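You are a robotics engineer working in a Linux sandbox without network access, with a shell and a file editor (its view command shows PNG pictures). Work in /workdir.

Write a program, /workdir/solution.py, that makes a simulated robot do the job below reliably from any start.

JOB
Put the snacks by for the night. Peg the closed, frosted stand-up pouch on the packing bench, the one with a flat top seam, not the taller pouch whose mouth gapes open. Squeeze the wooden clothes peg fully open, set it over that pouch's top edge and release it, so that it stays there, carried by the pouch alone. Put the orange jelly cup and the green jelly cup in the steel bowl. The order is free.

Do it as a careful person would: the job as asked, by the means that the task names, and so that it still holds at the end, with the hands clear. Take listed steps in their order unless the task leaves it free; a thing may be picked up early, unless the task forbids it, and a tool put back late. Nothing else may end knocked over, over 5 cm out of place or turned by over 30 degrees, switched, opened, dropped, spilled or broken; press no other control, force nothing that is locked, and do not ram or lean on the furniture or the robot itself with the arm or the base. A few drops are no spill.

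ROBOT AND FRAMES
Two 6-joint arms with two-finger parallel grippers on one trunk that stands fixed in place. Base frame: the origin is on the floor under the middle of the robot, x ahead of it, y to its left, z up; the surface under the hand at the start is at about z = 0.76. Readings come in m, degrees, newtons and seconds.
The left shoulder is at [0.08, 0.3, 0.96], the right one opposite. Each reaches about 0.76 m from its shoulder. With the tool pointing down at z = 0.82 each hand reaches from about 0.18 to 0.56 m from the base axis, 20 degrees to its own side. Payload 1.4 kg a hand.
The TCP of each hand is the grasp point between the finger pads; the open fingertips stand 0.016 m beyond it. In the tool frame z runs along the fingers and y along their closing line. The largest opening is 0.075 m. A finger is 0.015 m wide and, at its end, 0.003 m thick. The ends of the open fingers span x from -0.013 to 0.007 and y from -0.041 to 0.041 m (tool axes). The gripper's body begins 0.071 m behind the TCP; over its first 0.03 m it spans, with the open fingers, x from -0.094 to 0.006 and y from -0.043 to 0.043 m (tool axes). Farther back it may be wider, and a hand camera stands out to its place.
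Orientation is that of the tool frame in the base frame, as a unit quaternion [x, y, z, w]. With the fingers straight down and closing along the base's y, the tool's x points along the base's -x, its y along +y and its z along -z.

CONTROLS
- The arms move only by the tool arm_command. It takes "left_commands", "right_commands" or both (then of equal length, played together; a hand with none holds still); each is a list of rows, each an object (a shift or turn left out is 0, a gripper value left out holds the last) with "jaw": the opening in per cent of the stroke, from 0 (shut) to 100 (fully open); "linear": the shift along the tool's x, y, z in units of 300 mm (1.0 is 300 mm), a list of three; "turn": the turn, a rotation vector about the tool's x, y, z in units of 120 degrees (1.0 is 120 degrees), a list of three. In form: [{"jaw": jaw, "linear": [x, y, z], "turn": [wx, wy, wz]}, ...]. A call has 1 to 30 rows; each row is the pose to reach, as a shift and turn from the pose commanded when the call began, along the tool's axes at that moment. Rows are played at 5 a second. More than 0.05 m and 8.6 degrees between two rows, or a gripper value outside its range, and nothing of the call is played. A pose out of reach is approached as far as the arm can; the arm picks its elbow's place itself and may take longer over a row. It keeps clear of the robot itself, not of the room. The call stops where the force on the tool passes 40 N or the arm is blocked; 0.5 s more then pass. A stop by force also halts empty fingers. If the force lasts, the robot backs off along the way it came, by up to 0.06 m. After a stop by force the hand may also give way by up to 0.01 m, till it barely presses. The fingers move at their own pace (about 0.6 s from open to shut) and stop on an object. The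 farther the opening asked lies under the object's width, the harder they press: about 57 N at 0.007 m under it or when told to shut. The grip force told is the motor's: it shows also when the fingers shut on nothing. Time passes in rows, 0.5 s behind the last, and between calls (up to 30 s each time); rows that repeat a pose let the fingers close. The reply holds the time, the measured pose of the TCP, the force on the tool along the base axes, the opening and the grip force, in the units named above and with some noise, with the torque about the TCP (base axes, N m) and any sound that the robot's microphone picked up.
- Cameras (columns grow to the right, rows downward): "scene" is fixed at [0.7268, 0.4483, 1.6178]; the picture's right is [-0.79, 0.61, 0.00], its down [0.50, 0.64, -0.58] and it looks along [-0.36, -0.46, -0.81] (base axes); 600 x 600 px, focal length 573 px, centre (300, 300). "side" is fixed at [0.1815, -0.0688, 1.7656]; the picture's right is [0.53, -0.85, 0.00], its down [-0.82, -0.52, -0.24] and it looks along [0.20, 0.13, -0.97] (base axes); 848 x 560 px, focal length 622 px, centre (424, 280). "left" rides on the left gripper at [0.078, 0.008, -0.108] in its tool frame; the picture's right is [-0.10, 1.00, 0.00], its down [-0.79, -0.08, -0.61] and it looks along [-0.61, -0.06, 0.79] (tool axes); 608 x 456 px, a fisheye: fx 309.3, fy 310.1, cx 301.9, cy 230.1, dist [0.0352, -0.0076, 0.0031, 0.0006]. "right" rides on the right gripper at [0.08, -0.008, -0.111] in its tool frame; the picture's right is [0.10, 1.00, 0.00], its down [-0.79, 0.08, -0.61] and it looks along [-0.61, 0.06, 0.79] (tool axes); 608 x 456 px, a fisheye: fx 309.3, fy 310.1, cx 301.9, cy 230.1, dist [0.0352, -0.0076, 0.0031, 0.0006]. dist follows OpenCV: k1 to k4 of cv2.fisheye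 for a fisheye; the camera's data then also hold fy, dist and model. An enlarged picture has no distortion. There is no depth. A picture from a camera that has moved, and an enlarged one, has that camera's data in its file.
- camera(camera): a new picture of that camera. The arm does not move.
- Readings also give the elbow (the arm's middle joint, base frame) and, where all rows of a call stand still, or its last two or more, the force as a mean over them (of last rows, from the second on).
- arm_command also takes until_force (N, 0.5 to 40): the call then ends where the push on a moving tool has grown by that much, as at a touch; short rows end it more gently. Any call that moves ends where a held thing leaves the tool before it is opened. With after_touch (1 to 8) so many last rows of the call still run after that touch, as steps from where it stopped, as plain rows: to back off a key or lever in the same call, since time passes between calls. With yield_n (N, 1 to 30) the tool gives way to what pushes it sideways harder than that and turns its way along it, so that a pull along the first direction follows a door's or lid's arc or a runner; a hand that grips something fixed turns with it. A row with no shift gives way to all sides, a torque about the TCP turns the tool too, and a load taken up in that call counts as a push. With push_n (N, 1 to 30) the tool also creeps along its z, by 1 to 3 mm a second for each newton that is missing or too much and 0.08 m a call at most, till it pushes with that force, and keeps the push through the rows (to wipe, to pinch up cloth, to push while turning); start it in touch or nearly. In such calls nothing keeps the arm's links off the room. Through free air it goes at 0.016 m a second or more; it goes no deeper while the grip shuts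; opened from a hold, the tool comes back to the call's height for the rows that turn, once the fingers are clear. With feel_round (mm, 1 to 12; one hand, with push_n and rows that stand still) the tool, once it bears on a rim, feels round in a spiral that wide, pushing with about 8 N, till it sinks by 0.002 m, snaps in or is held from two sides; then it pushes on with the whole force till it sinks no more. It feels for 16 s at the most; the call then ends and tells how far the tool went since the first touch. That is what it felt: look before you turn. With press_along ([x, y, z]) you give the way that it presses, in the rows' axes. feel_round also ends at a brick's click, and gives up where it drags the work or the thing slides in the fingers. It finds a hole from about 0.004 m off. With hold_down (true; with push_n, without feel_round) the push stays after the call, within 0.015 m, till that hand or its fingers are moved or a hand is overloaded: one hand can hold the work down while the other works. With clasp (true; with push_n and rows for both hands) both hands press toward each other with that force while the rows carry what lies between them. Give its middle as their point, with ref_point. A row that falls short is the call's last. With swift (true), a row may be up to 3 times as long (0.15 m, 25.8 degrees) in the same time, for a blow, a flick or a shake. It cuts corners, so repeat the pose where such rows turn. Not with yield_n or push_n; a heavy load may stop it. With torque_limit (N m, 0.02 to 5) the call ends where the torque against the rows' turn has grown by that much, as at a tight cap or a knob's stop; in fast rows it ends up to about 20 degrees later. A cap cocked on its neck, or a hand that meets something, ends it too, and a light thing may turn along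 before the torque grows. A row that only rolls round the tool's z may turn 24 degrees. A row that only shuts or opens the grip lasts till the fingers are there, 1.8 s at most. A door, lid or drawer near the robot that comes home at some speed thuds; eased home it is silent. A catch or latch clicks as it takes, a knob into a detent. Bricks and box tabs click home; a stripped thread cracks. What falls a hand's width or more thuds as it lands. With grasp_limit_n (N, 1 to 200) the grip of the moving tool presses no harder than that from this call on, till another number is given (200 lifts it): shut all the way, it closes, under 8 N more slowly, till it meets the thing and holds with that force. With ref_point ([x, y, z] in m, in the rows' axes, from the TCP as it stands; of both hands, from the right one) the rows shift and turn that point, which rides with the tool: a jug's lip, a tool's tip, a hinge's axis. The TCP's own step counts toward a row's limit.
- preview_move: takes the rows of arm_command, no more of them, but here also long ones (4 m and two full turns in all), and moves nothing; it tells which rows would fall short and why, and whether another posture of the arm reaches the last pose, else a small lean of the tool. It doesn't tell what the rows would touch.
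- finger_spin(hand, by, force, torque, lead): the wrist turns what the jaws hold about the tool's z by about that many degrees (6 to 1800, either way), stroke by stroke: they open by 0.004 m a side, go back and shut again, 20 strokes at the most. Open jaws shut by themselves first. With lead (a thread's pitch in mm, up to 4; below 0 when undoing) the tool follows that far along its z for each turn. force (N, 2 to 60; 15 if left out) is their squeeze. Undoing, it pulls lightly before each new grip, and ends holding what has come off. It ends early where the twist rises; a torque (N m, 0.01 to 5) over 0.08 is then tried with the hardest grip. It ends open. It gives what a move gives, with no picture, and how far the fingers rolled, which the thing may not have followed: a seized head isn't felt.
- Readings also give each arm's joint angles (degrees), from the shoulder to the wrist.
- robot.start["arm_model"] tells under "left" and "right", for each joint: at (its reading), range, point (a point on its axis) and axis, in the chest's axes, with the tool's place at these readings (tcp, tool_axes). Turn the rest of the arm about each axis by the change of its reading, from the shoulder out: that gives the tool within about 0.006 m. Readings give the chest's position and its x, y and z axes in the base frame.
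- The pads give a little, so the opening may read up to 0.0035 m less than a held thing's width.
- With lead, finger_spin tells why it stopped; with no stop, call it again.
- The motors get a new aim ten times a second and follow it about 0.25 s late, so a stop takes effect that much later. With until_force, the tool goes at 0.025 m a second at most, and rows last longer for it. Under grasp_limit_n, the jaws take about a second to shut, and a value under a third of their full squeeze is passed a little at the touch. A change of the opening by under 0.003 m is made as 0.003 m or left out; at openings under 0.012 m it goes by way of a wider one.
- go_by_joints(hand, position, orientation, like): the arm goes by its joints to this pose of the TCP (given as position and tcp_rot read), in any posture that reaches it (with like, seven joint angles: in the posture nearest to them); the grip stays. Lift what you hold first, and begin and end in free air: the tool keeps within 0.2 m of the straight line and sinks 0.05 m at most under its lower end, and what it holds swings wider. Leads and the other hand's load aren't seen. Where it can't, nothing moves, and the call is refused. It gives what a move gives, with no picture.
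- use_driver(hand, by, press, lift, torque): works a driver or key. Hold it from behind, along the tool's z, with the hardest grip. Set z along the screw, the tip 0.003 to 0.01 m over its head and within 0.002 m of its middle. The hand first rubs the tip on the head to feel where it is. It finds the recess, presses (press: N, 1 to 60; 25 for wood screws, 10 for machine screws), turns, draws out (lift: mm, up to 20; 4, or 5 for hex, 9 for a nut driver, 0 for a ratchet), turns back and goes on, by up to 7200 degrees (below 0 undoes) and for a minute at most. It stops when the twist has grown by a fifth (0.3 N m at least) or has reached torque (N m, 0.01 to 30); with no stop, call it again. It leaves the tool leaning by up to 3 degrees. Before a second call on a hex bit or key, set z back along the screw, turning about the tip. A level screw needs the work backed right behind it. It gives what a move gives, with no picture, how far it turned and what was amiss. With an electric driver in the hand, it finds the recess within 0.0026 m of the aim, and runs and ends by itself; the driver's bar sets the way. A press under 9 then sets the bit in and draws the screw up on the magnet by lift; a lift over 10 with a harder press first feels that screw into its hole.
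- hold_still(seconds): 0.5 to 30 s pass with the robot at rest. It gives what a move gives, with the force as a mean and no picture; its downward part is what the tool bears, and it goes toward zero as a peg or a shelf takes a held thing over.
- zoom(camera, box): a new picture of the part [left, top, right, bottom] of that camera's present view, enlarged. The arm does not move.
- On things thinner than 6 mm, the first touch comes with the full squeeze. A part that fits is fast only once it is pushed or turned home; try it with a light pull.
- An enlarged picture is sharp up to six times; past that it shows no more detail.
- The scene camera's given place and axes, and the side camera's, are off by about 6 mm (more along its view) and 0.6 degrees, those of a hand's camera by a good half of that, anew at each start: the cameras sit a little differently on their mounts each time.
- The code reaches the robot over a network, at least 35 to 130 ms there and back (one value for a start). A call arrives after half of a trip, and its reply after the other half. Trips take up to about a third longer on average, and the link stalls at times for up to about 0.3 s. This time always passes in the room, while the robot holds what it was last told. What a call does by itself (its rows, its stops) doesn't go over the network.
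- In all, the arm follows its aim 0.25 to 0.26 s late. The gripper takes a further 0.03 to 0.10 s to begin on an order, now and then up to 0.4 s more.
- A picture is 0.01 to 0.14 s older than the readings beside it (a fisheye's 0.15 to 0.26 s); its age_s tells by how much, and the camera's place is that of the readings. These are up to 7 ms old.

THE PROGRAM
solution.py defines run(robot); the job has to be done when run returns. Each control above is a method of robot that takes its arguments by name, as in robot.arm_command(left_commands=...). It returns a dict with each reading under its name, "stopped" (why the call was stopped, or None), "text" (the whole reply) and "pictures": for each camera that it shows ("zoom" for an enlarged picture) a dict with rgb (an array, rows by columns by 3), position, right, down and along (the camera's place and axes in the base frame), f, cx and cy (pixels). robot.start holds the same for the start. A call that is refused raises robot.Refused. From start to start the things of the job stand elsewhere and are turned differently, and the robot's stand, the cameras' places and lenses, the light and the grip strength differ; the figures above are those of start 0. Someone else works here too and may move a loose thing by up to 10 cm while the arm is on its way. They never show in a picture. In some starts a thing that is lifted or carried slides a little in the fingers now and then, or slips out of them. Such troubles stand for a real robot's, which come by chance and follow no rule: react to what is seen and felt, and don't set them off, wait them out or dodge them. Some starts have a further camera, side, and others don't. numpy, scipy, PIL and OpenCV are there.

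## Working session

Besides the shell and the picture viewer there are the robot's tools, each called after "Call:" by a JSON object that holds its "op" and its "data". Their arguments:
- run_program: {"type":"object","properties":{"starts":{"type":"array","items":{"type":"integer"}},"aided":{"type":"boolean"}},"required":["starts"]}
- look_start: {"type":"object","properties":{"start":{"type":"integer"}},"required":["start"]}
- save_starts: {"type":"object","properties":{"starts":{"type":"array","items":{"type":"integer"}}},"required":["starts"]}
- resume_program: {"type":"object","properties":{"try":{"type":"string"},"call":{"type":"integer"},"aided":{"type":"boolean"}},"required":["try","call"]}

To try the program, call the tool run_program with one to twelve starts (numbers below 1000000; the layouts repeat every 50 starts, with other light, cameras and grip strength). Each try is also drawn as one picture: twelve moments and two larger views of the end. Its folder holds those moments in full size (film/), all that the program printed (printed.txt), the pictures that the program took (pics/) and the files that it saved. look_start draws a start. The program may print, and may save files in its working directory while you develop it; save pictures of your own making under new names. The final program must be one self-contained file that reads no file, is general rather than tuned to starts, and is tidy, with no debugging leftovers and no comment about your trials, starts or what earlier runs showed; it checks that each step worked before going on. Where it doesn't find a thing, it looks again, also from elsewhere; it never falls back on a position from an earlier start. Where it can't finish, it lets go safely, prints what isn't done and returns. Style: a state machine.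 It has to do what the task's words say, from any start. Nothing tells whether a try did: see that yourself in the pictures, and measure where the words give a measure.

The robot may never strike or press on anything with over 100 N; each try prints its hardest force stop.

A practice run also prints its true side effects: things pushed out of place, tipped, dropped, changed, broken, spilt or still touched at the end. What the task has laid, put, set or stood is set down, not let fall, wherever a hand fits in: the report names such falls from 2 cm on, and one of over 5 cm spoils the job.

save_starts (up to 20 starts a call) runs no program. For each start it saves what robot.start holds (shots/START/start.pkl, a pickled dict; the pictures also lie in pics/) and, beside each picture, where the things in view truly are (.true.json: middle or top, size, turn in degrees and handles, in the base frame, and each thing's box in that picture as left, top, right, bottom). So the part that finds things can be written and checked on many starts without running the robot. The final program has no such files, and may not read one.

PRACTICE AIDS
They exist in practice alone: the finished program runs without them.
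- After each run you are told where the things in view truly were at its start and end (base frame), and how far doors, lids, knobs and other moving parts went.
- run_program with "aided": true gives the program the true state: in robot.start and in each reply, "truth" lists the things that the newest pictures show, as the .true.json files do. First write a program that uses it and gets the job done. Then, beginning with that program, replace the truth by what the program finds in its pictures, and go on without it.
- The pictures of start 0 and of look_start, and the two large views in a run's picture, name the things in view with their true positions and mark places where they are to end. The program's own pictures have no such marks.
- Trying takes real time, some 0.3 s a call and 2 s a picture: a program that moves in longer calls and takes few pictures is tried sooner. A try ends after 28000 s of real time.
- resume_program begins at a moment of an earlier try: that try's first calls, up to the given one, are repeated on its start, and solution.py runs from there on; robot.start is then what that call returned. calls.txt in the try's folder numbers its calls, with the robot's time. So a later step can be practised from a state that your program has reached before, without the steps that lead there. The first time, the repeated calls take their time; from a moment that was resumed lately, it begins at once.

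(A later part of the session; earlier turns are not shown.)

```bash
cd /workdir && sed -n 331,650p src/e_job.py; cat src/z_debug.py
```

```text
        arm, peg = self.arm, self.places['perch']
        self.robot.hold_still(seconds=4)
        cover = peg_cover(self.link.look(arm.name, at(peg), 0.07), peg, self.wood)
        self.back_off(arm, (0.02, 0.04), (0, 0.04), (0.03, 0))
        self.go_home(arm)
        if cover < 0.85:
            raise Setback('the peg has not stayed on the pouch')
        return self.next_task()

    def recover(self):
        """Frees the arms after a setback; mostly keeps a well held thing for another go."""
        self.setbacks += 1
        self.free_arms(keep=self.setbacks % 4 and not isinstance(self.trouble, BadGrip))
        return self.choose

    def give_up(self):
        """Sets down what is held and leaves the task undone."""
        self.free_arms(keep=False)
        self.given_up.append(self.task)
        return self.next_task()

    # ---------------------------------------------------------- choosing

    def bowl_arm(self):
        return min(self.arms.values(), key=lambda arm: apart(arm.frames(HOME)[0], self.places['bowl']))

    def glare(self, arm):
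        """The cost of relying on a hand's camera whose pictures are overexposed."""
        return 12 * max(0.82 - self.link.gains[arm.name][1], 0)

    def choose_taker(self):
        """Picks the arm that will set the peg."""
        options = [(self.plan.onto_pouch(arm, TAIL_GRIP)[0] + (arm is self.taker) - self.glare(arm), arm)
                   for arm in self.arms.values()]
        self.taker = need(max(options, key=first), 'the top of the pouch is out of reach')

    def direct_grasp(self, place):
        """The arm that can take the thing straight on to its goal, with its grasp's merit and pose."""
        if self.task in CUPS:
            return self.bowl_arm(), *self.plan.grasp(self.bowl_arm(), self.task, place)
        found = self.plan.grasp(self.taker, 'peg', place, by_tails=True) if on_its_side(place) else (-np.inf, None)
        return self.taker, *found

    def relay_pose(self, arm, grip):
        """The merit and the tool's pose of setting the thing down for the hand that takes it on."""
        return self.plan.onto_bench(arm, self.task, grip, lambda place: self.direct_grasp(place)[1])

    def grasp_on(self, seen):
        """The tool's pose for the chosen grip on the thing where the hand's camera sees it."""
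        arm, name = self.arm, self.task
        tool = pose(at(seen @ inverse(self.grip)), (self.places[name] @ inverse(self.grip))[:3, :3])
        if self.plan.clearance(arm, arm.solve(tool)[0], arm.width, (name, 'bench')) < -0.012:
            raise Setback(f'there is no room to take the {name}')
        return tool

    def choose_grasp(self):
        """The arm and the tool's pose for taking the thing, by way of a relay if that is much easier."""
        name, place = self.task, self.places[self.task]
        arm, merit, tool = self.direct_grasp(place)
        options = [(merit + 2 + self.steps / 10, (arm, tool))]
        for arm, facing in itertools.product(self.arms.values(), (0, 180) if name == 'peg' else [0]):
            merit, tool = self.plan.grasp(arm, name, place, facing=facing)
            if name == 'peg' and merit - 2 > options[0][0]:
                merit += max(self.relay_pose(arm, between_pads(inverse(tool) @ place))[0], -30)
            elif name == 'peg':
                continue
            options.append((merit, (arm, tool)))
        return max(options, key=first)[1]

    # ---------------------------------------------------------- finding things

    def calibrate(self, arm):
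        """Corrects the place of the hand's camera by where it shows the fingertips."""
        for _ in range(4):
            view = self.link.look(arm.name, at(arm.tool @ shift(0.006, 0, 0.016)), 0.058)
            tips = find_fingertips(view, arm.tool, arm.width)
            if tips is not None:
                true, rays = tips[0], tips[1] - at(view.frame)
                rays /= norm(rays, axis=1, keepdims=True)
                across = np.eye(3) - rays[:, :, None] * rays[:, None, :]
                camera = np.linalg.solve(across.sum(0), np.einsum('kij,kj->i', across, true))
                if norm(across[0] @ (true[0] - camera)) < 0.0008 and norm(camera - at(view.frame)) < 0.016:
                    self.link.offsets[arm.name] += (camera - at(view.frame)) @ arm.tool[:3, :3]
                    return
            arm.line(shift(-0.01, 0, 0.035) @ arm.tool)

    def locate(self, name, camera, view, around=(0.5, 0.0), half=0.42):
        """A thing's pose as one camera sees it, or None."""
        tilt, height = (3, 0.012) if camera in self.arms else (0.6, 0.002)
        doubt = (0.01, 0.01, height, tilt, tilt, 5)
        if name in CUPS:
            inside = cup_in_bowl(view, name, self.places['bowl']) if 'bowl' in self.places else None
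            if inside is not None:
                return inside
            fits = (fit_any_cup(self.link.look(camera, at(guess), 0.05), name, guess, doubt)
                    for guess in rough_cups(view, name, around, half)[:3])
        elif name == 'peg':
            fits = (fit_lying_peg(self.link.look(camera, at(guess), 0.06), guess, doubt)
                    for guess in rough_pegs(view, around, half))
        elif name == 'bowl':
            fits = (fit_bowl(view, guess, doubt) for guess in rough_bowls(view, around, half))
        else:
            guesses = sorted(rough_pouches(view, around, half), key=lambda guess: norm(at(guess)[:2] - around[:2]))
            closes = ((self.link.look(camera, at(guess), 0.1), guess) for guess in guesses[:3])
            fits = (fit_pouch(close, match_pouch(close, guess, 0.045, range(0, 360, 3)), doubt)
                    for close, guess in closes)
        return next((place for place, quality in fits if quality > 0.6 and not self.plan.on_sealer(view, place)), None)

    def note(self, name, place):
        self.places[name] = settle(name, place)

    def survey(self):
        """Looks anew, with the fixed cameras, for all that stands on the bench; what is hidden keeps its place."""
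        self.nudge(-self.nudged)
        wanted = [name for name in ('bowl', 'pouch', *TASKS) if name not in self.loads()]
        for camera in self.link.fixed:
            if wanted:
                view = self.link.look(camera)
                self.plan.map_bench(view)
            for name in list(wanted):
                area = (at(self.places[name]), 0.18) if name in self.places else ()
                place = self.locate(name, camera, view, *area)
                if place is not None:
                    self.note(name, place)
                    wanted.remove(name)

    def search(self, name):
        """Looks for a thing with a hand's camera from several places, and with the fixed cameras again."""
        points = [np.r_[spot, BENCH] for spot in LOOKOUTS]
        if name in CUPS:
            points.insert(0, at(self.places['bowl']) - BOWL_DEPTH * UP)
        for point in points:
            options = [(*self.plan.vantage(arm, point, lambda up: 3 - 3 * up[:, Z], (0.36, 0.42), ('bowl',)), arm)
                       for arm in self.arms.values() if arm.held is None]
            merit, tool, arm = max(options, key=first)
            if np.isfinite(merit):
                self.travel(arm, tool)
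                self.survey()
                place = self.locate(name, arm.name, self.link.look(arm.name), point, 0.2)
                if place is not None:
                    self.note(name, place)
                self.go_home(arm)
            if name in self.places:
                return True
        return False

    def anchor(self, name, place):
        """Takes a hand camera's word for where a thing is; a small difference applies to all known places."""
        move = (at(place) - at(self.places[name])) * [1, 1, 0]
        if norm(move) < (0.03 if self.sightings else 0.06):
            self.nudge(move)
        self.note(name, place)

    def nudge(self, move):
        self.nudged = self.nudged + move
        for name in self.places:
            self.places[name] = pose(move) @ self.places[name]

    def trim_cameras(self):
        """Corrects the fixed cameras by the mean of the differences that the hands' cameras have shown."""
        self.sightings += 1
        share = self.nudged / self.sightings
        self.nudged = self.nudged - share
        self.plan.map_frame = pose(share) @ self.plan.map_frame
        for camera in self.link.fixed:
            self.link.offsets[camera] += share

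    def track(self, arm, name, reach):
        """The pose of a cup or the peg, seen from close by."""
        known = self.places[name]
        foot, rest = footprint(name, known)
        view = self.link.look(arm.name, at(known), 0.04 + reach)
        doubt = (0.008, 0.008, 0.008, 3, 3, 4)
        if name == 'peg':
            roughs = rough_pegs(view, at(foot), 0.04 + reach)
        else:
            roughs = rough_cups(view, name, at(foot), 0.03 + reach)
        guesses = [known, *(pose([*at(rough)[:2], BENCH], foot[:3, :3]) @ rest for rough in roughs[:1])]
        fits = (fit_cup(view, name, guess, doubt) if name in CUPS else fit_lying_peg(view, guess, doubt)
                for guess in guesses)
        place, quality = max(fits, key=second)
        level = rest[Z, :3] @ place[Z, :3] > 0.97
        if quality < max(LIKENESS[name] - 0.04 * self.setbacks, 0.5) or not level or apart(place, known) > reach:
            raise Setback(f'the {name} is not where it was')
        self.anchor(name, place)
        return place

    def see_load(self, arm):
        """Measures anew how the open peg sits between the fingers, where it may have slid or swung."""
        self.feel_load(arm)
        grip = between_pads(arm.held.grip @ shift((self.pinch - arm.width) / TAILS_TAPER))
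        view = self.link.look(arm.name, at(arm.tool @ grip), 0.055)
        peg, quality = fit_open_peg(view, arm.tool @ grip, (0.003, 0.002, 0.001, 1, 1.2, 4))
        if quality < 0.5:
            raise BadGrip('the peg does not sit well between the fingers')
        arm.held, self.pinch, self.wood = Held('peg', inverse(arm.tool) @ peg), arm.width, jaw_tones(view, peg)
        if norm(untwist(inverse(grip) @ arm.held.grip)[3:]) > 14:
            raise Setback('the peg has swung between the fingers')

    def see_mouth(self, arm, reach=0.0):
        """The pose of the held peg's mouth in the seam's frame; with a reach, the pouch is sought anew."""
        peg = arm.tool @ arm.held.grip
        view = self.link.look(arm.name, (at(peg) + at(self.pouch)) / 2, 0.065 + reach)
        crept, quality = fit_open_peg(view, peg, CREEP)
        if quality > 0.6:
            slide, swing = untwist(inverse(peg @ PINCH) @ crept @ PINCH)[[0, 5]]
            arm.held, peg = Held('peg', arm.held.grip @ PINCH @ shift(slide) @ turn(Z, swing) @ inverse(PINCH)), crept
        pouch, quality = self.pouch, 0.0
        if not reach:
            pouch, quality = fit_pouch(view, match_pouch(view, pouch, 0.008, [0]), (0.005, 0.005, 0.003, 0.2, 0.5, 1))
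        if quality < 0.3:
            pouch, quality = seek_pouch(view, self.pouch, reach + 0.01)
            if quality < 0.4:
                raise Setback('the pouch is not where it was')
        self.pouch = pouch
        self.anchor('pouch', pouch)
        return inverse(pouch @ SEAM) @ peg @ MOUTH

    # ---------------------------------------------------------- moving and holding

    def travel(self, arm, goal):
        """Takes the arm by a clear route to a pose or to joint angles."""
        joints = goal if goal.ndim == 1 else arm.solve(goal)[0]
        stopped = arm.follow(self.plan.route(arm, joints), 1.0 if arm.held is None else 0.7)
        if stopped:
            raise Setback(f'the {arm.name} arm stopped: {stopped}')

    def go_home(self, arm):
        if norm(arm.joints - HOME) > 4:
            self.travel(arm, HOME)

    def back_off(self, arm, *moves):
        """Makes the first of these moves (back along the fingers, up) that is within reach."""
        for back, up in moves:
            goal = shift(z=up) @ arm.tool @ shift(z=-back)
            if arm.solve(goal)[1] > 1:
                arm.line(goal, 0.3)
                return

    def free_arms(self, keep):
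        """Takes both arms out of the way, the empty one first."""
        for arm in sorted(self.arms.values(), key=lambda arm: arm.held is not None):
            if arm.held is not None and not self.bears(arm):
                arm.held = None
            if arm.held is None and arm.width < 0.02:
                arm.grip(0.044)
            if self.plan.clearance(arm, arm.joints, arm.width) < 0.015:
                passing = arm.held is None and self.loads()
                self.back_off(arm, *([(0.06, 0)] if passing else []), (0.01, 0.04), (0, 0.03), (0.04, 0))
            if arm.held is not None and arm.held.by_tails:
                arm.grip(0, SHUT_FORCE)
            if arm.held is not None and not keep:
                self.set_down(arm)
            self.go_home(arm)

    def dab(self, aside_by, drop):
        """One stroke of the peg, that much farther across the seam and lower than the last.

        Returns where its mouth is then seen, across and above the seam, and its height by the readings.
        """
        arm = self.arm
        stopped = arm.stroke(arm.held.grip @ MOUTH, (self.pouch @ SEAM)[:3, Y] * [1, 1, 0], aside_by, drop)
        if stopped:
            raise Setback(f'the {arm.name} arm stopped: {stopped}')
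        mouth = self.see_mouth(arm)
        if abs(arm.width - self.pinch) > 0.00055 or (abs(mouth - self.seat)[[Y, X], [Y, X]] > (0.09, 0.22)).any():
            self.back_off(arm, (0, 0.03))
            raise Askew
        return *at(mouth)[1:], at(self.pouch @ SEAM @ mouth)[Z]

    def loads(self):
        return [arm.held.name for arm in self.arms.values() if arm.held is not None]

    def bears(self, arm):
        least, most = GRIP_WIDTH[arm.held.name]
        return least < arm.width < most

    def feel_load(self, arm):
        if not self.bears(arm):
            raise Setback(f'the {arm.held.name} is not in the {arm.name} hand')

    def squeeze_open(self, arm):
        """Squeezes the peg's tails with all force, then just enough to keep it fully open."""
        arm.grip(0, OPEN_FORCE)
        width = arm.grip(0)
        arm.grip(0, OPEN_FORCE)
        self.feel_load(arm)
        if not TAILS_OPEN[0] < width < TAILS_OPEN[1]:
            raise BadGrip('the peg is not held so that it opens well')

    def release(self, arm):
        arm.grip(RELEASE[arm.held.name])
        arm.held = None

    def set_down(self, arm):
        """Lowers the load until the bench bears it, and lets go."""
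        name = arm.held.name
        tool = need(self.relay_pose(arm, arm.held.grip), f'no place to set the {name} down')
        self.go_home(self.plan.other(arm))
        self.travel(arm, shift(z=0.05) @ tool)
        arm.place(shift(z=0.015) @ tool)
        arm.line(tool, 0.2)
        for _ in range(4):
            before = at(arm.tool)[Z]
            arm.line(shift(z=-0.006) @ arm.tool, 0.2)
            if before - at(arm.tool)[Z] < 0.0025:
                break
        self.note(name, arm.tool @ arm.held.grip)
        self.release(arm)
        self.back_off(arm, (0.03, -0.012))
        self.back_off(arm, (0.01, 0.03), (0, 0.04))


def run(robot):
    Job(robot).run()


# ---- development hooks
import functools, pickle, time as _time, traceback
np.set_printoptions(precision=1, suppress=True, linewidth=200)
_S = dict(n=0, truth=None, link=None, pic=0)
def _true(name):
    key = dict(green='jelly cup', orange='jelly cup', peg='clothes peg', pouch='green wafer roll pouch', bowl='steel mixing bowl')[name.split()[0]]
    return [t for t in (_S['truth'] or []) if t['name'] == key]
class _Spy:
    def __init__(s, r): s.r = r; s.start = r.start; s.Refused = r.Refused
    def __getattr__(s, k):
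        f = getattr(s.r, k)
        def g(**kw):
            o = f(**kw); _S['n'] += 1
            if 'truth' in o and o.get('pictures'): _S['truth'] = o['truth']
            if o.get('pictures'): _S['cam'] = kw['camera']
            if o.get('stopped'): print('   STOP', o['stopped'])
            if 'sound' in o.get('text', '') or 'heard' in o.get('text', ''): print('   SOUND', [l for l in o['text'].split('\n') if 'sound' in l or 'heard' in l])
            return o
        return g
def _wrap_fit(fname, pieces, name):
    f = globals()[fname]
    def g(view, *a, **k):
        place, q = f(view, *a, **k)
        nm = a[0].split()[0] if name is None else name
        cam = _S.get('cam'); txt = ''
        T = _true(nm)
        if T and 'yaw' in T[0]:
            t = min(T, key=lambda t: norm(np.array(t['centre']) - at(place)))
            dz = dict(green=0.011, orange=0.011, peg=-0.003, pouch=-0.0245, bowl=-0.045)[nm]
            txt = f" err {(at(place) + [0, 0, dz] - t['centre']) * 1000} yaw {(heading(place) - t['yaw'] + 180) % 360 - 180:.1f} ttilt {t['tilt']}"
        if cam in ('left', 'right'):
            txt += f" intool {at(inverse(_S['link'].arms[cam].tool) @ place) * 1000} up {place[2, :3] * 57.3}"
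        _S['pic'] += 1
        print(f"  [{_S['n']}] #{_S['pic']} {cam} {nm} q={q:.2f} at {at(place) * 1000}{txt}")
        if cam not in ('left', 'right') and q > 0.8 or 'see_mouth' in [x.name for x in traceback.extract_stack()] and nm == 'peg': return place, q
        im = np.ascontiguousarray((view.rgb[..., ::-1] * 255).astype(np.uint8))
        P = pieces(a, k)
        pts = carry(place, outline(view, P, place, 0.0015 if nm != 'bowl' else 0.008) if P else np.r_[ROLL_ENDS, grid(np.linspace(-.065, .065, 40), [0], [0.0545]).T])
        for u in view.project(pts).clip(-5000, 5000): cv2.circle(im, np.int32(np.round(u * 8)), 10, (0, 0, 255), -1, cv2.LINE_AA, 3)
        cv2.imwrite(f"fit{_S['pic']:03d}_{cam}_{nm}_{q:.2f}.jpg", im)
        if cam in ('left', 'right') or q < 0.6:
            pickle.dump(dict(f=fname, data=view.data, frame=view.frame, gain=_S['link'].gains[cam], a=a, k=k, out=(place, q), truth=T, tool=_S['link'].arms[cam].tool if cam in ('left', 'right') else None), open(f"fit{_S['pic']:03d}.pkl", 'wb'))
        return place, q
    globals()[fname] = g
_wrap_fit('fit_cup', lambda a, k: CUP, None)
_wrap_fit('fit_open_peg', lambda a, k: peg_slats(PEG_OPEN), 'peg')
_wrap_fit('fit_lying_peg', lambda a, k: peg_slats(), 'peg')
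_wrap_fit('fit_bowl', lambda a, k: [circle(BOWL_RIM, count=72)], 'bowl')
_wrap_fit('fit_pouch', lambda a, k: None, 'pouch')
def _wrap(cls, name, after=None):
    f = getattr(cls, name)
    @functools.wraps(f)
    def g(s, *a, **k):
        if after is None: print(f"[{_S['n']}] t={s.link.readings['time']} {name.upper()} {s.todo} {s.arm and s.arm.name}")
        o = f(s, *a, **k)
        if after: print(f"  [{_S['n']}] {name}", after(s, a, o))
        return o
    setattr(cls, name, g)
for _n in ('prepare', 'choose', 'inspect', 'take', 'close_in', 'lift', 'approach', 'relay', 'put_in_bowl', 'hand_over', 'squeeze', 'hover', 'feel_edge', 'straddle', 'ease', 'let_go', 'check_peg', 'recover', 'give_up', 'search'):
    if hasattr(Job, _n): _wrap(Job, _n)
_wrap(Arm, 'grip', lambda s, a, o: f"{s.name} {a} -> {o} F={s.link.readings[s.name + '_grasp_force']}" + (f' z={at(s.tool @ s.held.grip @ MOUTH)[Z] * 1000:.1f}' if s.held else ''))
_wrap(Arm, 'line', lambda s, a, o: f"{s.name} left {untwist(inverse(s.tool) @ a[0]) * [1000, 1000, 1000, 1, 1, 1]} F={s.link.readings[s.name + '_contact_force']} w={s.width}")
_wrap(Job, 'calibrate', lambda s, a, o: s.link.offsets[a[0].name] * 1000)
_wrap(Job, 'dab', lambda s, a, o: f'{np.array(a) * 1000} -> {np.array(o) * 1000} edge {(s.edge or 0) * 1000:.1f}')
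_wrap(Job, 'choose_taker', lambda s, a, o: f'{s.taker.name}')
for _n in ('into_bowl', 'onto_bench', 'vantage'): _wrap(Planner, _n, lambda s, a, o: f'{a[0].name} {o[0]:.2f}')
def _mouth(s, a, o):
    txt = f"{at(o) * 1000} tip {o[Y, X] * 57.3:.1f} lean {o[X, X] * 57.3:.1f} skew {o[Y, Y] * 57.3:.1f} w={a[0].width}"
    j, p = [t for t in _S['truth'] or [] if t['name'] == 'clothes peg jaw'], _true('pouch')
    if j and p and 'yaw' in p[0]:
        F = shift(*p[0]['centre']) @ turn(Z, p[0]['yaw'])
        if F[:3, X] @ s.pouch[:3, X] < 0: F = F @ turn(Z, 180)
        tv = carry(inverse(F @ shift(z=0.0255) @ SEAM), [j[0]['pivot']])[0] - [0, 0, 0.036]
        ev = at(o @ inverse(MOUTH)) - [0, 0, 0.036]
        txt += f" | pivot est {ev * 1000} true {tv * 1000} jaw {j[0]['now']} ptilt {p[0]['tilt']}"
    elif p: txt += ' SOFT' * ('yaw' not in p[0])
    return txt
_wrap(Job, 'see_mouth', _mouth)
_pc = peg_cover
def peg_cover(v, g, r):
    o = _pc(v, g, r); print('  truth', [(t.get('pivot'), t.get('now'), t.get('tilt'), t['centre']) for t in _S['truth'] or [] if 'peg' in t['name'] or 'green w' in t['name']]); print(f'  cover {o:.2f}'); cv2.imwrite(f"cover{_S['n']}.jpg", (v.rgb[..., ::-1] * 255).astype(np.uint8))
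    pickle.dump(dict(data=v.data, frame=v.frame, gain=_S['link'].gains[_S['cam']], a=(g, r)), open(f"cover{_S['n']}.pkl", 'wb')); return o
_wrap(Job, 'trim_cameras', lambda s, a, o: f'{s.link.offsets[s.link.fixed[0]] * 1000}')
_fe = fork_evidence
def fork_evidence(v, p):
    o = _fe(v, p); print(f'  fork {o:.3f}'); return o
def run(robot):
    import io, contextlib
    with open('log.txt', 'w', buffering=1) as log, contextlib.redirect_stdout(log):
        spy = _Spy(robot)
        if os.path.exists('/workdir/noside.txt') and 'side' in spy.start['pictures'] and (int(spy.start['left_position'][0] * 1e4 + .5) % 2 or 'all' in open('/workdir/noside.txt').read()):
            spy.start = dict(spy.start, pictures={k: v for k, v in spy.start['pictures'].items() if k != 'side'}); print('no side')
        job = Job(spy); _S['link'] = job.link
        if os.environ.get('X') or os.path.exists('/workdir/todo.txt'): job.todo = open('/workdir/todo.txt').read().split(); globals()['MOST_STEPS'] = 70
        try: job.run()
        except Exception: traceback.print_exc(file=log)
    L = open('log.txt').read().split('\n')
    print('\n'.join(l[:150] for l in L if l and not l.startswith(('[', '  [', '  fork', '  cover', '  truth', '   SOUND')))[-500:])
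import os
```

Call:
{"op": "run_program", "data": {"starts": [207,211,212,214], "aided": true}}

```text
start 207: the program ran to its end; ended at 328 s after 190 calls; force stops 0; side effects: none; picture: runs/106_start207/film.png
truly, at the start (base frame, m): clothes peg jaw middle [0.363, 0.069, 0.769], turned to -0.0 degrees (shut 0.0, open 12.0); clothes peg middle [0.367, 0.071, 0.763], turned -151.0 degrees; green wafer roll pouch middle [0.485, 0.106, 0.84], turned 63.0 degrees; jelly cup middle [0.306, 0.134, 0.771], turned -79.0 degrees; steel mixing bowl middle [0.578, -0.192, 0.805], turned -129.0 degrees; jelly cup middle [0.354, -0.072, 0.771], turned -92.0 degrees; memo pad middle [0.579, 0.28, 0.764], turned -110.0 degrees; clear wrapper middle [0.621, 0.311, 0.76], its own corners [[0.588, 0.349, 0.76], [0.58, 0.28, 0.76], [0.655, 0.272, 0.76], [0.662, 0.341, 0.76]], 100% lying open; sealer arm middle [0.713, -0.42, 0.902], turned to -0.0 degrees (shut 0.0, open 20.0); heat sealer middle [0.73, -0.42, 0.809], turned -90.0 degrees; tea carton flap middle [0.727, 0.162, 0.768], turned to 52.0 degrees (shut 0.0, open 88.0); foil tea packet middle [0.795, 0.167, 0.77], turned 94.0 degrees; tea carton middle [0.793, 0.167, 0.772], turned 94.0 degrees
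truly, at the end (base frame, m): clothes peg jaw middle [0.47, 0.084, 0.949], turned to 5.5 degrees (shut 0.0, open 12.0); clothes peg middle [0.477, 0.082, 0.954], turned -101.0 degrees; green wafer roll pouch middle [0.485, 0.106, 0.84], turned 62.0 degrees; jelly cup middle [0.586, -0.172, 0.775], turned 75.0 degrees; steel mixing bowl middle [0.578, -0.192, 0.805], turned -129.0 degrees; jelly cup middle [0.568, -0.215, 0.775], turned -74.0 degrees; sealer timer dial middle [0.561, -0.415, 0.791], turned to 0.0 degrees (shut 0.0, open 240.0); memo pad middle [0.579, 0.28, 0.764], turned -110.0 degrees; clear wrapper middle [0.621, 0.311, 0.76], its own corners [[0.588, 0.349, 0.76], [0.58, 0.28, 0.76], [0.655, 0.272, 0.76], [0.662, 0.341, 0.76]], 100% lying open; sealer arm middle [0.713, -0.42, 0.902], turned to -0.0 degrees (shut 0.0, open 20.0)
truly, parts that move: clothes peg jaw turns from 0 (shut) to 12 (open) degrees: -0 at the start, -0 to 12 on the way, 5.5 at the end; sealer arm turns from 0 (shut) to 20 (open) degrees: -0 at the start, -0 to -0 on the way, -0 at the end; tea carton flap turns from 0 (shut) to 88 (open) degrees: 52 at the start, 52 to 52 on the way, 52 at the end; sealer timer dial turns from 0 (shut) to 240 (open) degrees: 0 at the start, 0 to 0 on the way, 0 at the end
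no side
All done.

start 211: the program ran to its end; ended at 418 s after 241 calls; force stops 0; side effects: none; picture: runs/106_start211/film.png
truly, at the start (base frame, m): clothes peg jaw middle [0.419, 0.044, 0.769], turned to -0.0 degrees (shut 0.0, open 12.0); clothes peg middle [0.415, 0.041, 0.763], turned 36.0 degrees; green wafer roll pouch middle [0.54, 0.138, 0.84], turned -7.0 degrees; jelly cup middle [0.464, 0.263, 0.771], turned -106.0 degrees; steel mixing bowl middle [0.705, -0.173, 0.805], turned -140.0 degrees; jelly cup middle [0.482, -0.205, 0.771], turned 116.0 degrees; sealer timer dial middle [0.611, -0.415, 0.791], turned to 0.0 degrees (shut 0.0, open 240.0); memo pad middle [0.629, 0.28, 0.764], turned -110.0 degrees; clear wrapper middle [0.671, 0.311, 0.76], its own corners [[0.638, 0.349, 0.76], [0.63, 0.28, 0.76], [0.705, 0.272, 0.76], [0.712, 0.341, 0.76]], 100% lying open; sealer arm middle [0.763, -0.42, 0.902], turned to -0.0 degrees (shut 0.0, open 20.0); heat sealer middle [0.78, -0.42, 0.809], turned -90.0 degrees; tea carton flap middle [0.777, 0.162, 0.768], turned to 52.0 degrees (shut 0.0, open 88.0)
truly, at the end (base frame, m): clothes peg jaw middle [0.523, 0.137, 0.948], turned to 6.8 degrees (shut 0.0, open 12.0); clothes peg middle [0.524, 0.144, 0.953], turned 133.0 degrees; green wafer roll pouch middle [0.54, 0.138, 0.84], turned -7.0 degrees; jelly cup middle [0.703, -0.147, 0.775], turned -137.0 degrees; steel mixing bowl middle [0.705, -0.173, 0.805], turned -140.0 degrees; jelly cup middle [0.711, -0.195, 0.775], turned 131.0 degrees; sealer timer dial middle [0.611, -0.415, 0.791], turned to 0.0 degrees (shut 0.0, open 240.0); memo pad middle [0.629, 0.28, 0.764], turned -110.0 degrees;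 clear wrapper middle [0.671, 0.311, 0.76], its own corners [[0.638, 0.349, 0.76], [0.63, 0.28, 0.76], [0.705, 0.272, 0.76], [0.712, 0.341, 0.76]], 100% lying open; sealer arm middle [0.763, -0.42, 0.902], turned to -0.0 degrees (shut 0.0, open 20.0)
truly, parts that move: clothes peg jaw turns from 0 (shut) to 12 (open) degrees: -0 at the start, -0 to 12 on the way, 6.8 at the end; sealer timer dial turns from 0 (shut) to 240 (open) degrees: 0 at the start, 0 to 0 on the way, 0 at the end; sealer arm turns from 0 (shut) to 20 (open) degrees: -0 at the start, -0 to -0 on the way, -0 at the end; tea carton flap turns from 0 (shut) to 88 (open) degrees: 52 at the start, 52 to 52 on the way, 52 at the end
no side
take: the peg is not where it was
All done.

start 212: the program ran to its end; ended at 507 s after 299 calls; force stops 0; side effects: none; picture: runs/106_start212/film.png
truly, at the start (base frame, m): clothes peg jaw middle [0.375, 0.012, 0.769], turned to -0.0 degrees (shut 0.0, open 12.0); clothes peg middle [0.371, 0.009, 0.763], turned 36.0 degrees; green wafer roll pouch middle [0.493, 0.103, 0.84], turned 24.0 degrees; jelly cup middle [0.338, 0.112, 0.771], turned 29.0 degrees; steel mixing bowl middle [0.616, -0.201, 0.805], turned 111.0 degrees; jelly cup middle [0.447, -0.187, 0.771], turned 110.0 degrees; memo pad middle [0.579, 0.28, 0.764], turned -110.0 degrees; sealer timer dial middle [0.561, -0.415, 0.791], turned to 0.0 degrees (shut 0.0, open 240.0); clear wrapper middle [0.621, 0.311, 0.76], its own corners [[0.588, 0.349, 0.76], [0.58, 0.28, 0.76], [0.655, 0.272, 0.76], [0.662, 0.341, 0.76]], 100% lying open; sealer arm middle [0.713, -0.42, 0.902], turned to -0.0 degrees (shut 0.0, open 20.0); heat sealer middle [0.73,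 -0.42, 0.809], turned -90.0 degrees; tea carton flap middle [0.727, 0.162, 0.768], turned to 52.0 degrees (shut 0.0, open 88.0); foil tea packet middle [0.795, 0.167, 0.77], turned 94.0 degrees; tea carton middle [0.793, 0.167, 0.772], turned 94.0 degrees
truly, at the end (base frame, m): clothes peg jaw middle [0.473, 0.091, 0.948], turned to 5.9 degrees (shut 0.0, open 12.0); clothes peg middle [0.471, 0.097, 0.953], turned -168.0 degrees; green wafer roll pouch middle [0.493, 0.103, 0.84], turned 24.0 degrees; jelly cup middle [0.605, -0.178, 0.775], turned -71.0 degrees; steel mixing bowl middle [0.616, -0.2, 0.805], turned 110.0 degrees; jelly cup middle [0.615, -0.214, 0.775], turned 23.0 degrees; sealer timer dial middle [0.561, -0.415, 0.791], turned to 0.0 degrees (shut 0.0, open 240.0); memo pad middle [0.579, 0.28, 0.764], turned -110.0 degrees; clear wrapper middle [0.621, 0.311, 0.76], its own corners [[0.588, 0.349, 0.76], [0.58, 0.28, 0.76], [0.655, 0.272, 0.76], [0.662, 0.341, 0.76]], 100% lying open; sealer arm middle [0.713, -0.42, 0.902], turned to -0.0 degrees (shut 0.0, open 20.0)
truly, parts that move: clothes peg jaw turns from 0 (shut) to 12 (open) degrees: -0 at the start, -0 to 12 on the way, 5.9 at the end; sealer timer dial turns from 0 (shut) to 240 (open) degrees: 0 at the start, 0 to 0 on the way, 0 at the end; sealer arm turns from 0 (shut) to 20 (open) degrees: -0 at the start, -0 to -0 on the way, -0 at the end; tea carton flap turns from 0 (shut) to 88 (open) degrees: 52 at the start, 52 to 52 on the way, 52 at the end
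   STOP stopped in row 5 (right hand): the held thing left the tool; the commanded pose is now the measured one
lift: the orange cup is not in the right hand
   STOP stopped in row 3 (left hand): the held thing left the tool; the commanded pose is now the measured one
hover: the peg is not in the left hand
take: no hand can get at the peg
All done.

start 214: the program ran to its end; ended at 506 s after 277 calls; force stops 0; side effects: none; picture: runs/106_start214/film.png
truly, at the start (base frame, m): clothes peg jaw middle [0.397, -0.072, 0.769], turned to -0.0 degrees (shut 0.0, open 12.0); clothes peg middle [0.394, -0.076, 0.763], turned 53.0 degrees; green wafer roll pouch middle [0.611, 0.064, 0.84], turned 107.0 degrees; jelly cup middle [0.508, 0.112, 0.771], turned -174.0 degrees; steel mixing bowl middle [0.722, -0.194, 0.805], turned 145.0 degrees; jelly cup middle [0.481, -0.185, 0.771], turned -108.0 degrees; sealer timer dial middle [0.611, -0.415, 0.791], turned to 0.0 degrees (shut 0.0, open 240.0); memo pad middle [0.629, 0.28, 0.764], turned -110.0 degrees; clear wrapper middle [0.671, 0.311, 0.76], its own corners [[0.638, 0.349, 0.76], [0.63, 0.28, 0.76], [0.705, 0.272, 0.76], [0.712, 0.341, 0.76]], 100% lying open; sealer arm middle [0.763, -0.42, 0.902], turned to -0.0 degrees (shut 0.0, open 20.0); heat sealer middle [0.78, -0.42, 0.809], turned -90.0 degrees; tea carton flap middle [0.777, 0.162, 0.768], turned to 52.0 degrees (shut 0.0, open 88.0)
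truly, at the end (base frame, m): clothes peg jaw middle [0.594, 0.091, 0.949], turned to 6.9 degrees (shut 0.0, open 12.0); clothes peg middle [0.6, 0.091, 0.954], turned 77.0 degrees; green wafer roll pouch middle [0.611, 0.064, 0.84], turned 107.0 degrees; jelly cup middle [0.723, -0.156, 0.782], turned 177.0 degrees; steel mixing bowl middle [0.722, -0.194, 0.805], turned 144.0 degrees; jelly cup middle [0.736, -0.215, 0.775], turned -95.0 degrees; sealer timer dial middle [0.611, -0.415, 0.791], turned to 0.0 degrees (shut 0.0, open 240.0); memo pad middle [0.629, 0.28, 0.764], turned -110.0 degrees; clear wrapper middle [0.671, 0.311, 0.76], its own corners [[0.638, 0.349, 0.76], [0.63, 0.28, 0.76], [0.705, 0.272, 0.76], [0.712, 0.341, 0.76]], 100% lying open; sealer arm middle [0.763, -0.42, 0.902], turned to -0.0 degrees (shut 0.0, open 20.0)
truly, parts that move: clothes peg jaw turns from 0 (shut) to 12 (open) degrees: -0 at the start, -0 to 12 on the way, 6.9 at the end; sealer timer dial turns from 0 (shut) to 240 (open) degrees: 0 at the start, 0 to 0 on the way, 0 at the end; sealer arm turns from 0 (shut) to 20 (open) degrees: -0 at the start, -0 to -0 on the way, -0 at the end; tea carton flap turns from 0 (shut) to 88 (open) degrees: 52 at the start, 52 to 52 on the way, 52 at the end
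hover: the peg is not held so that it opens well
All done.
```

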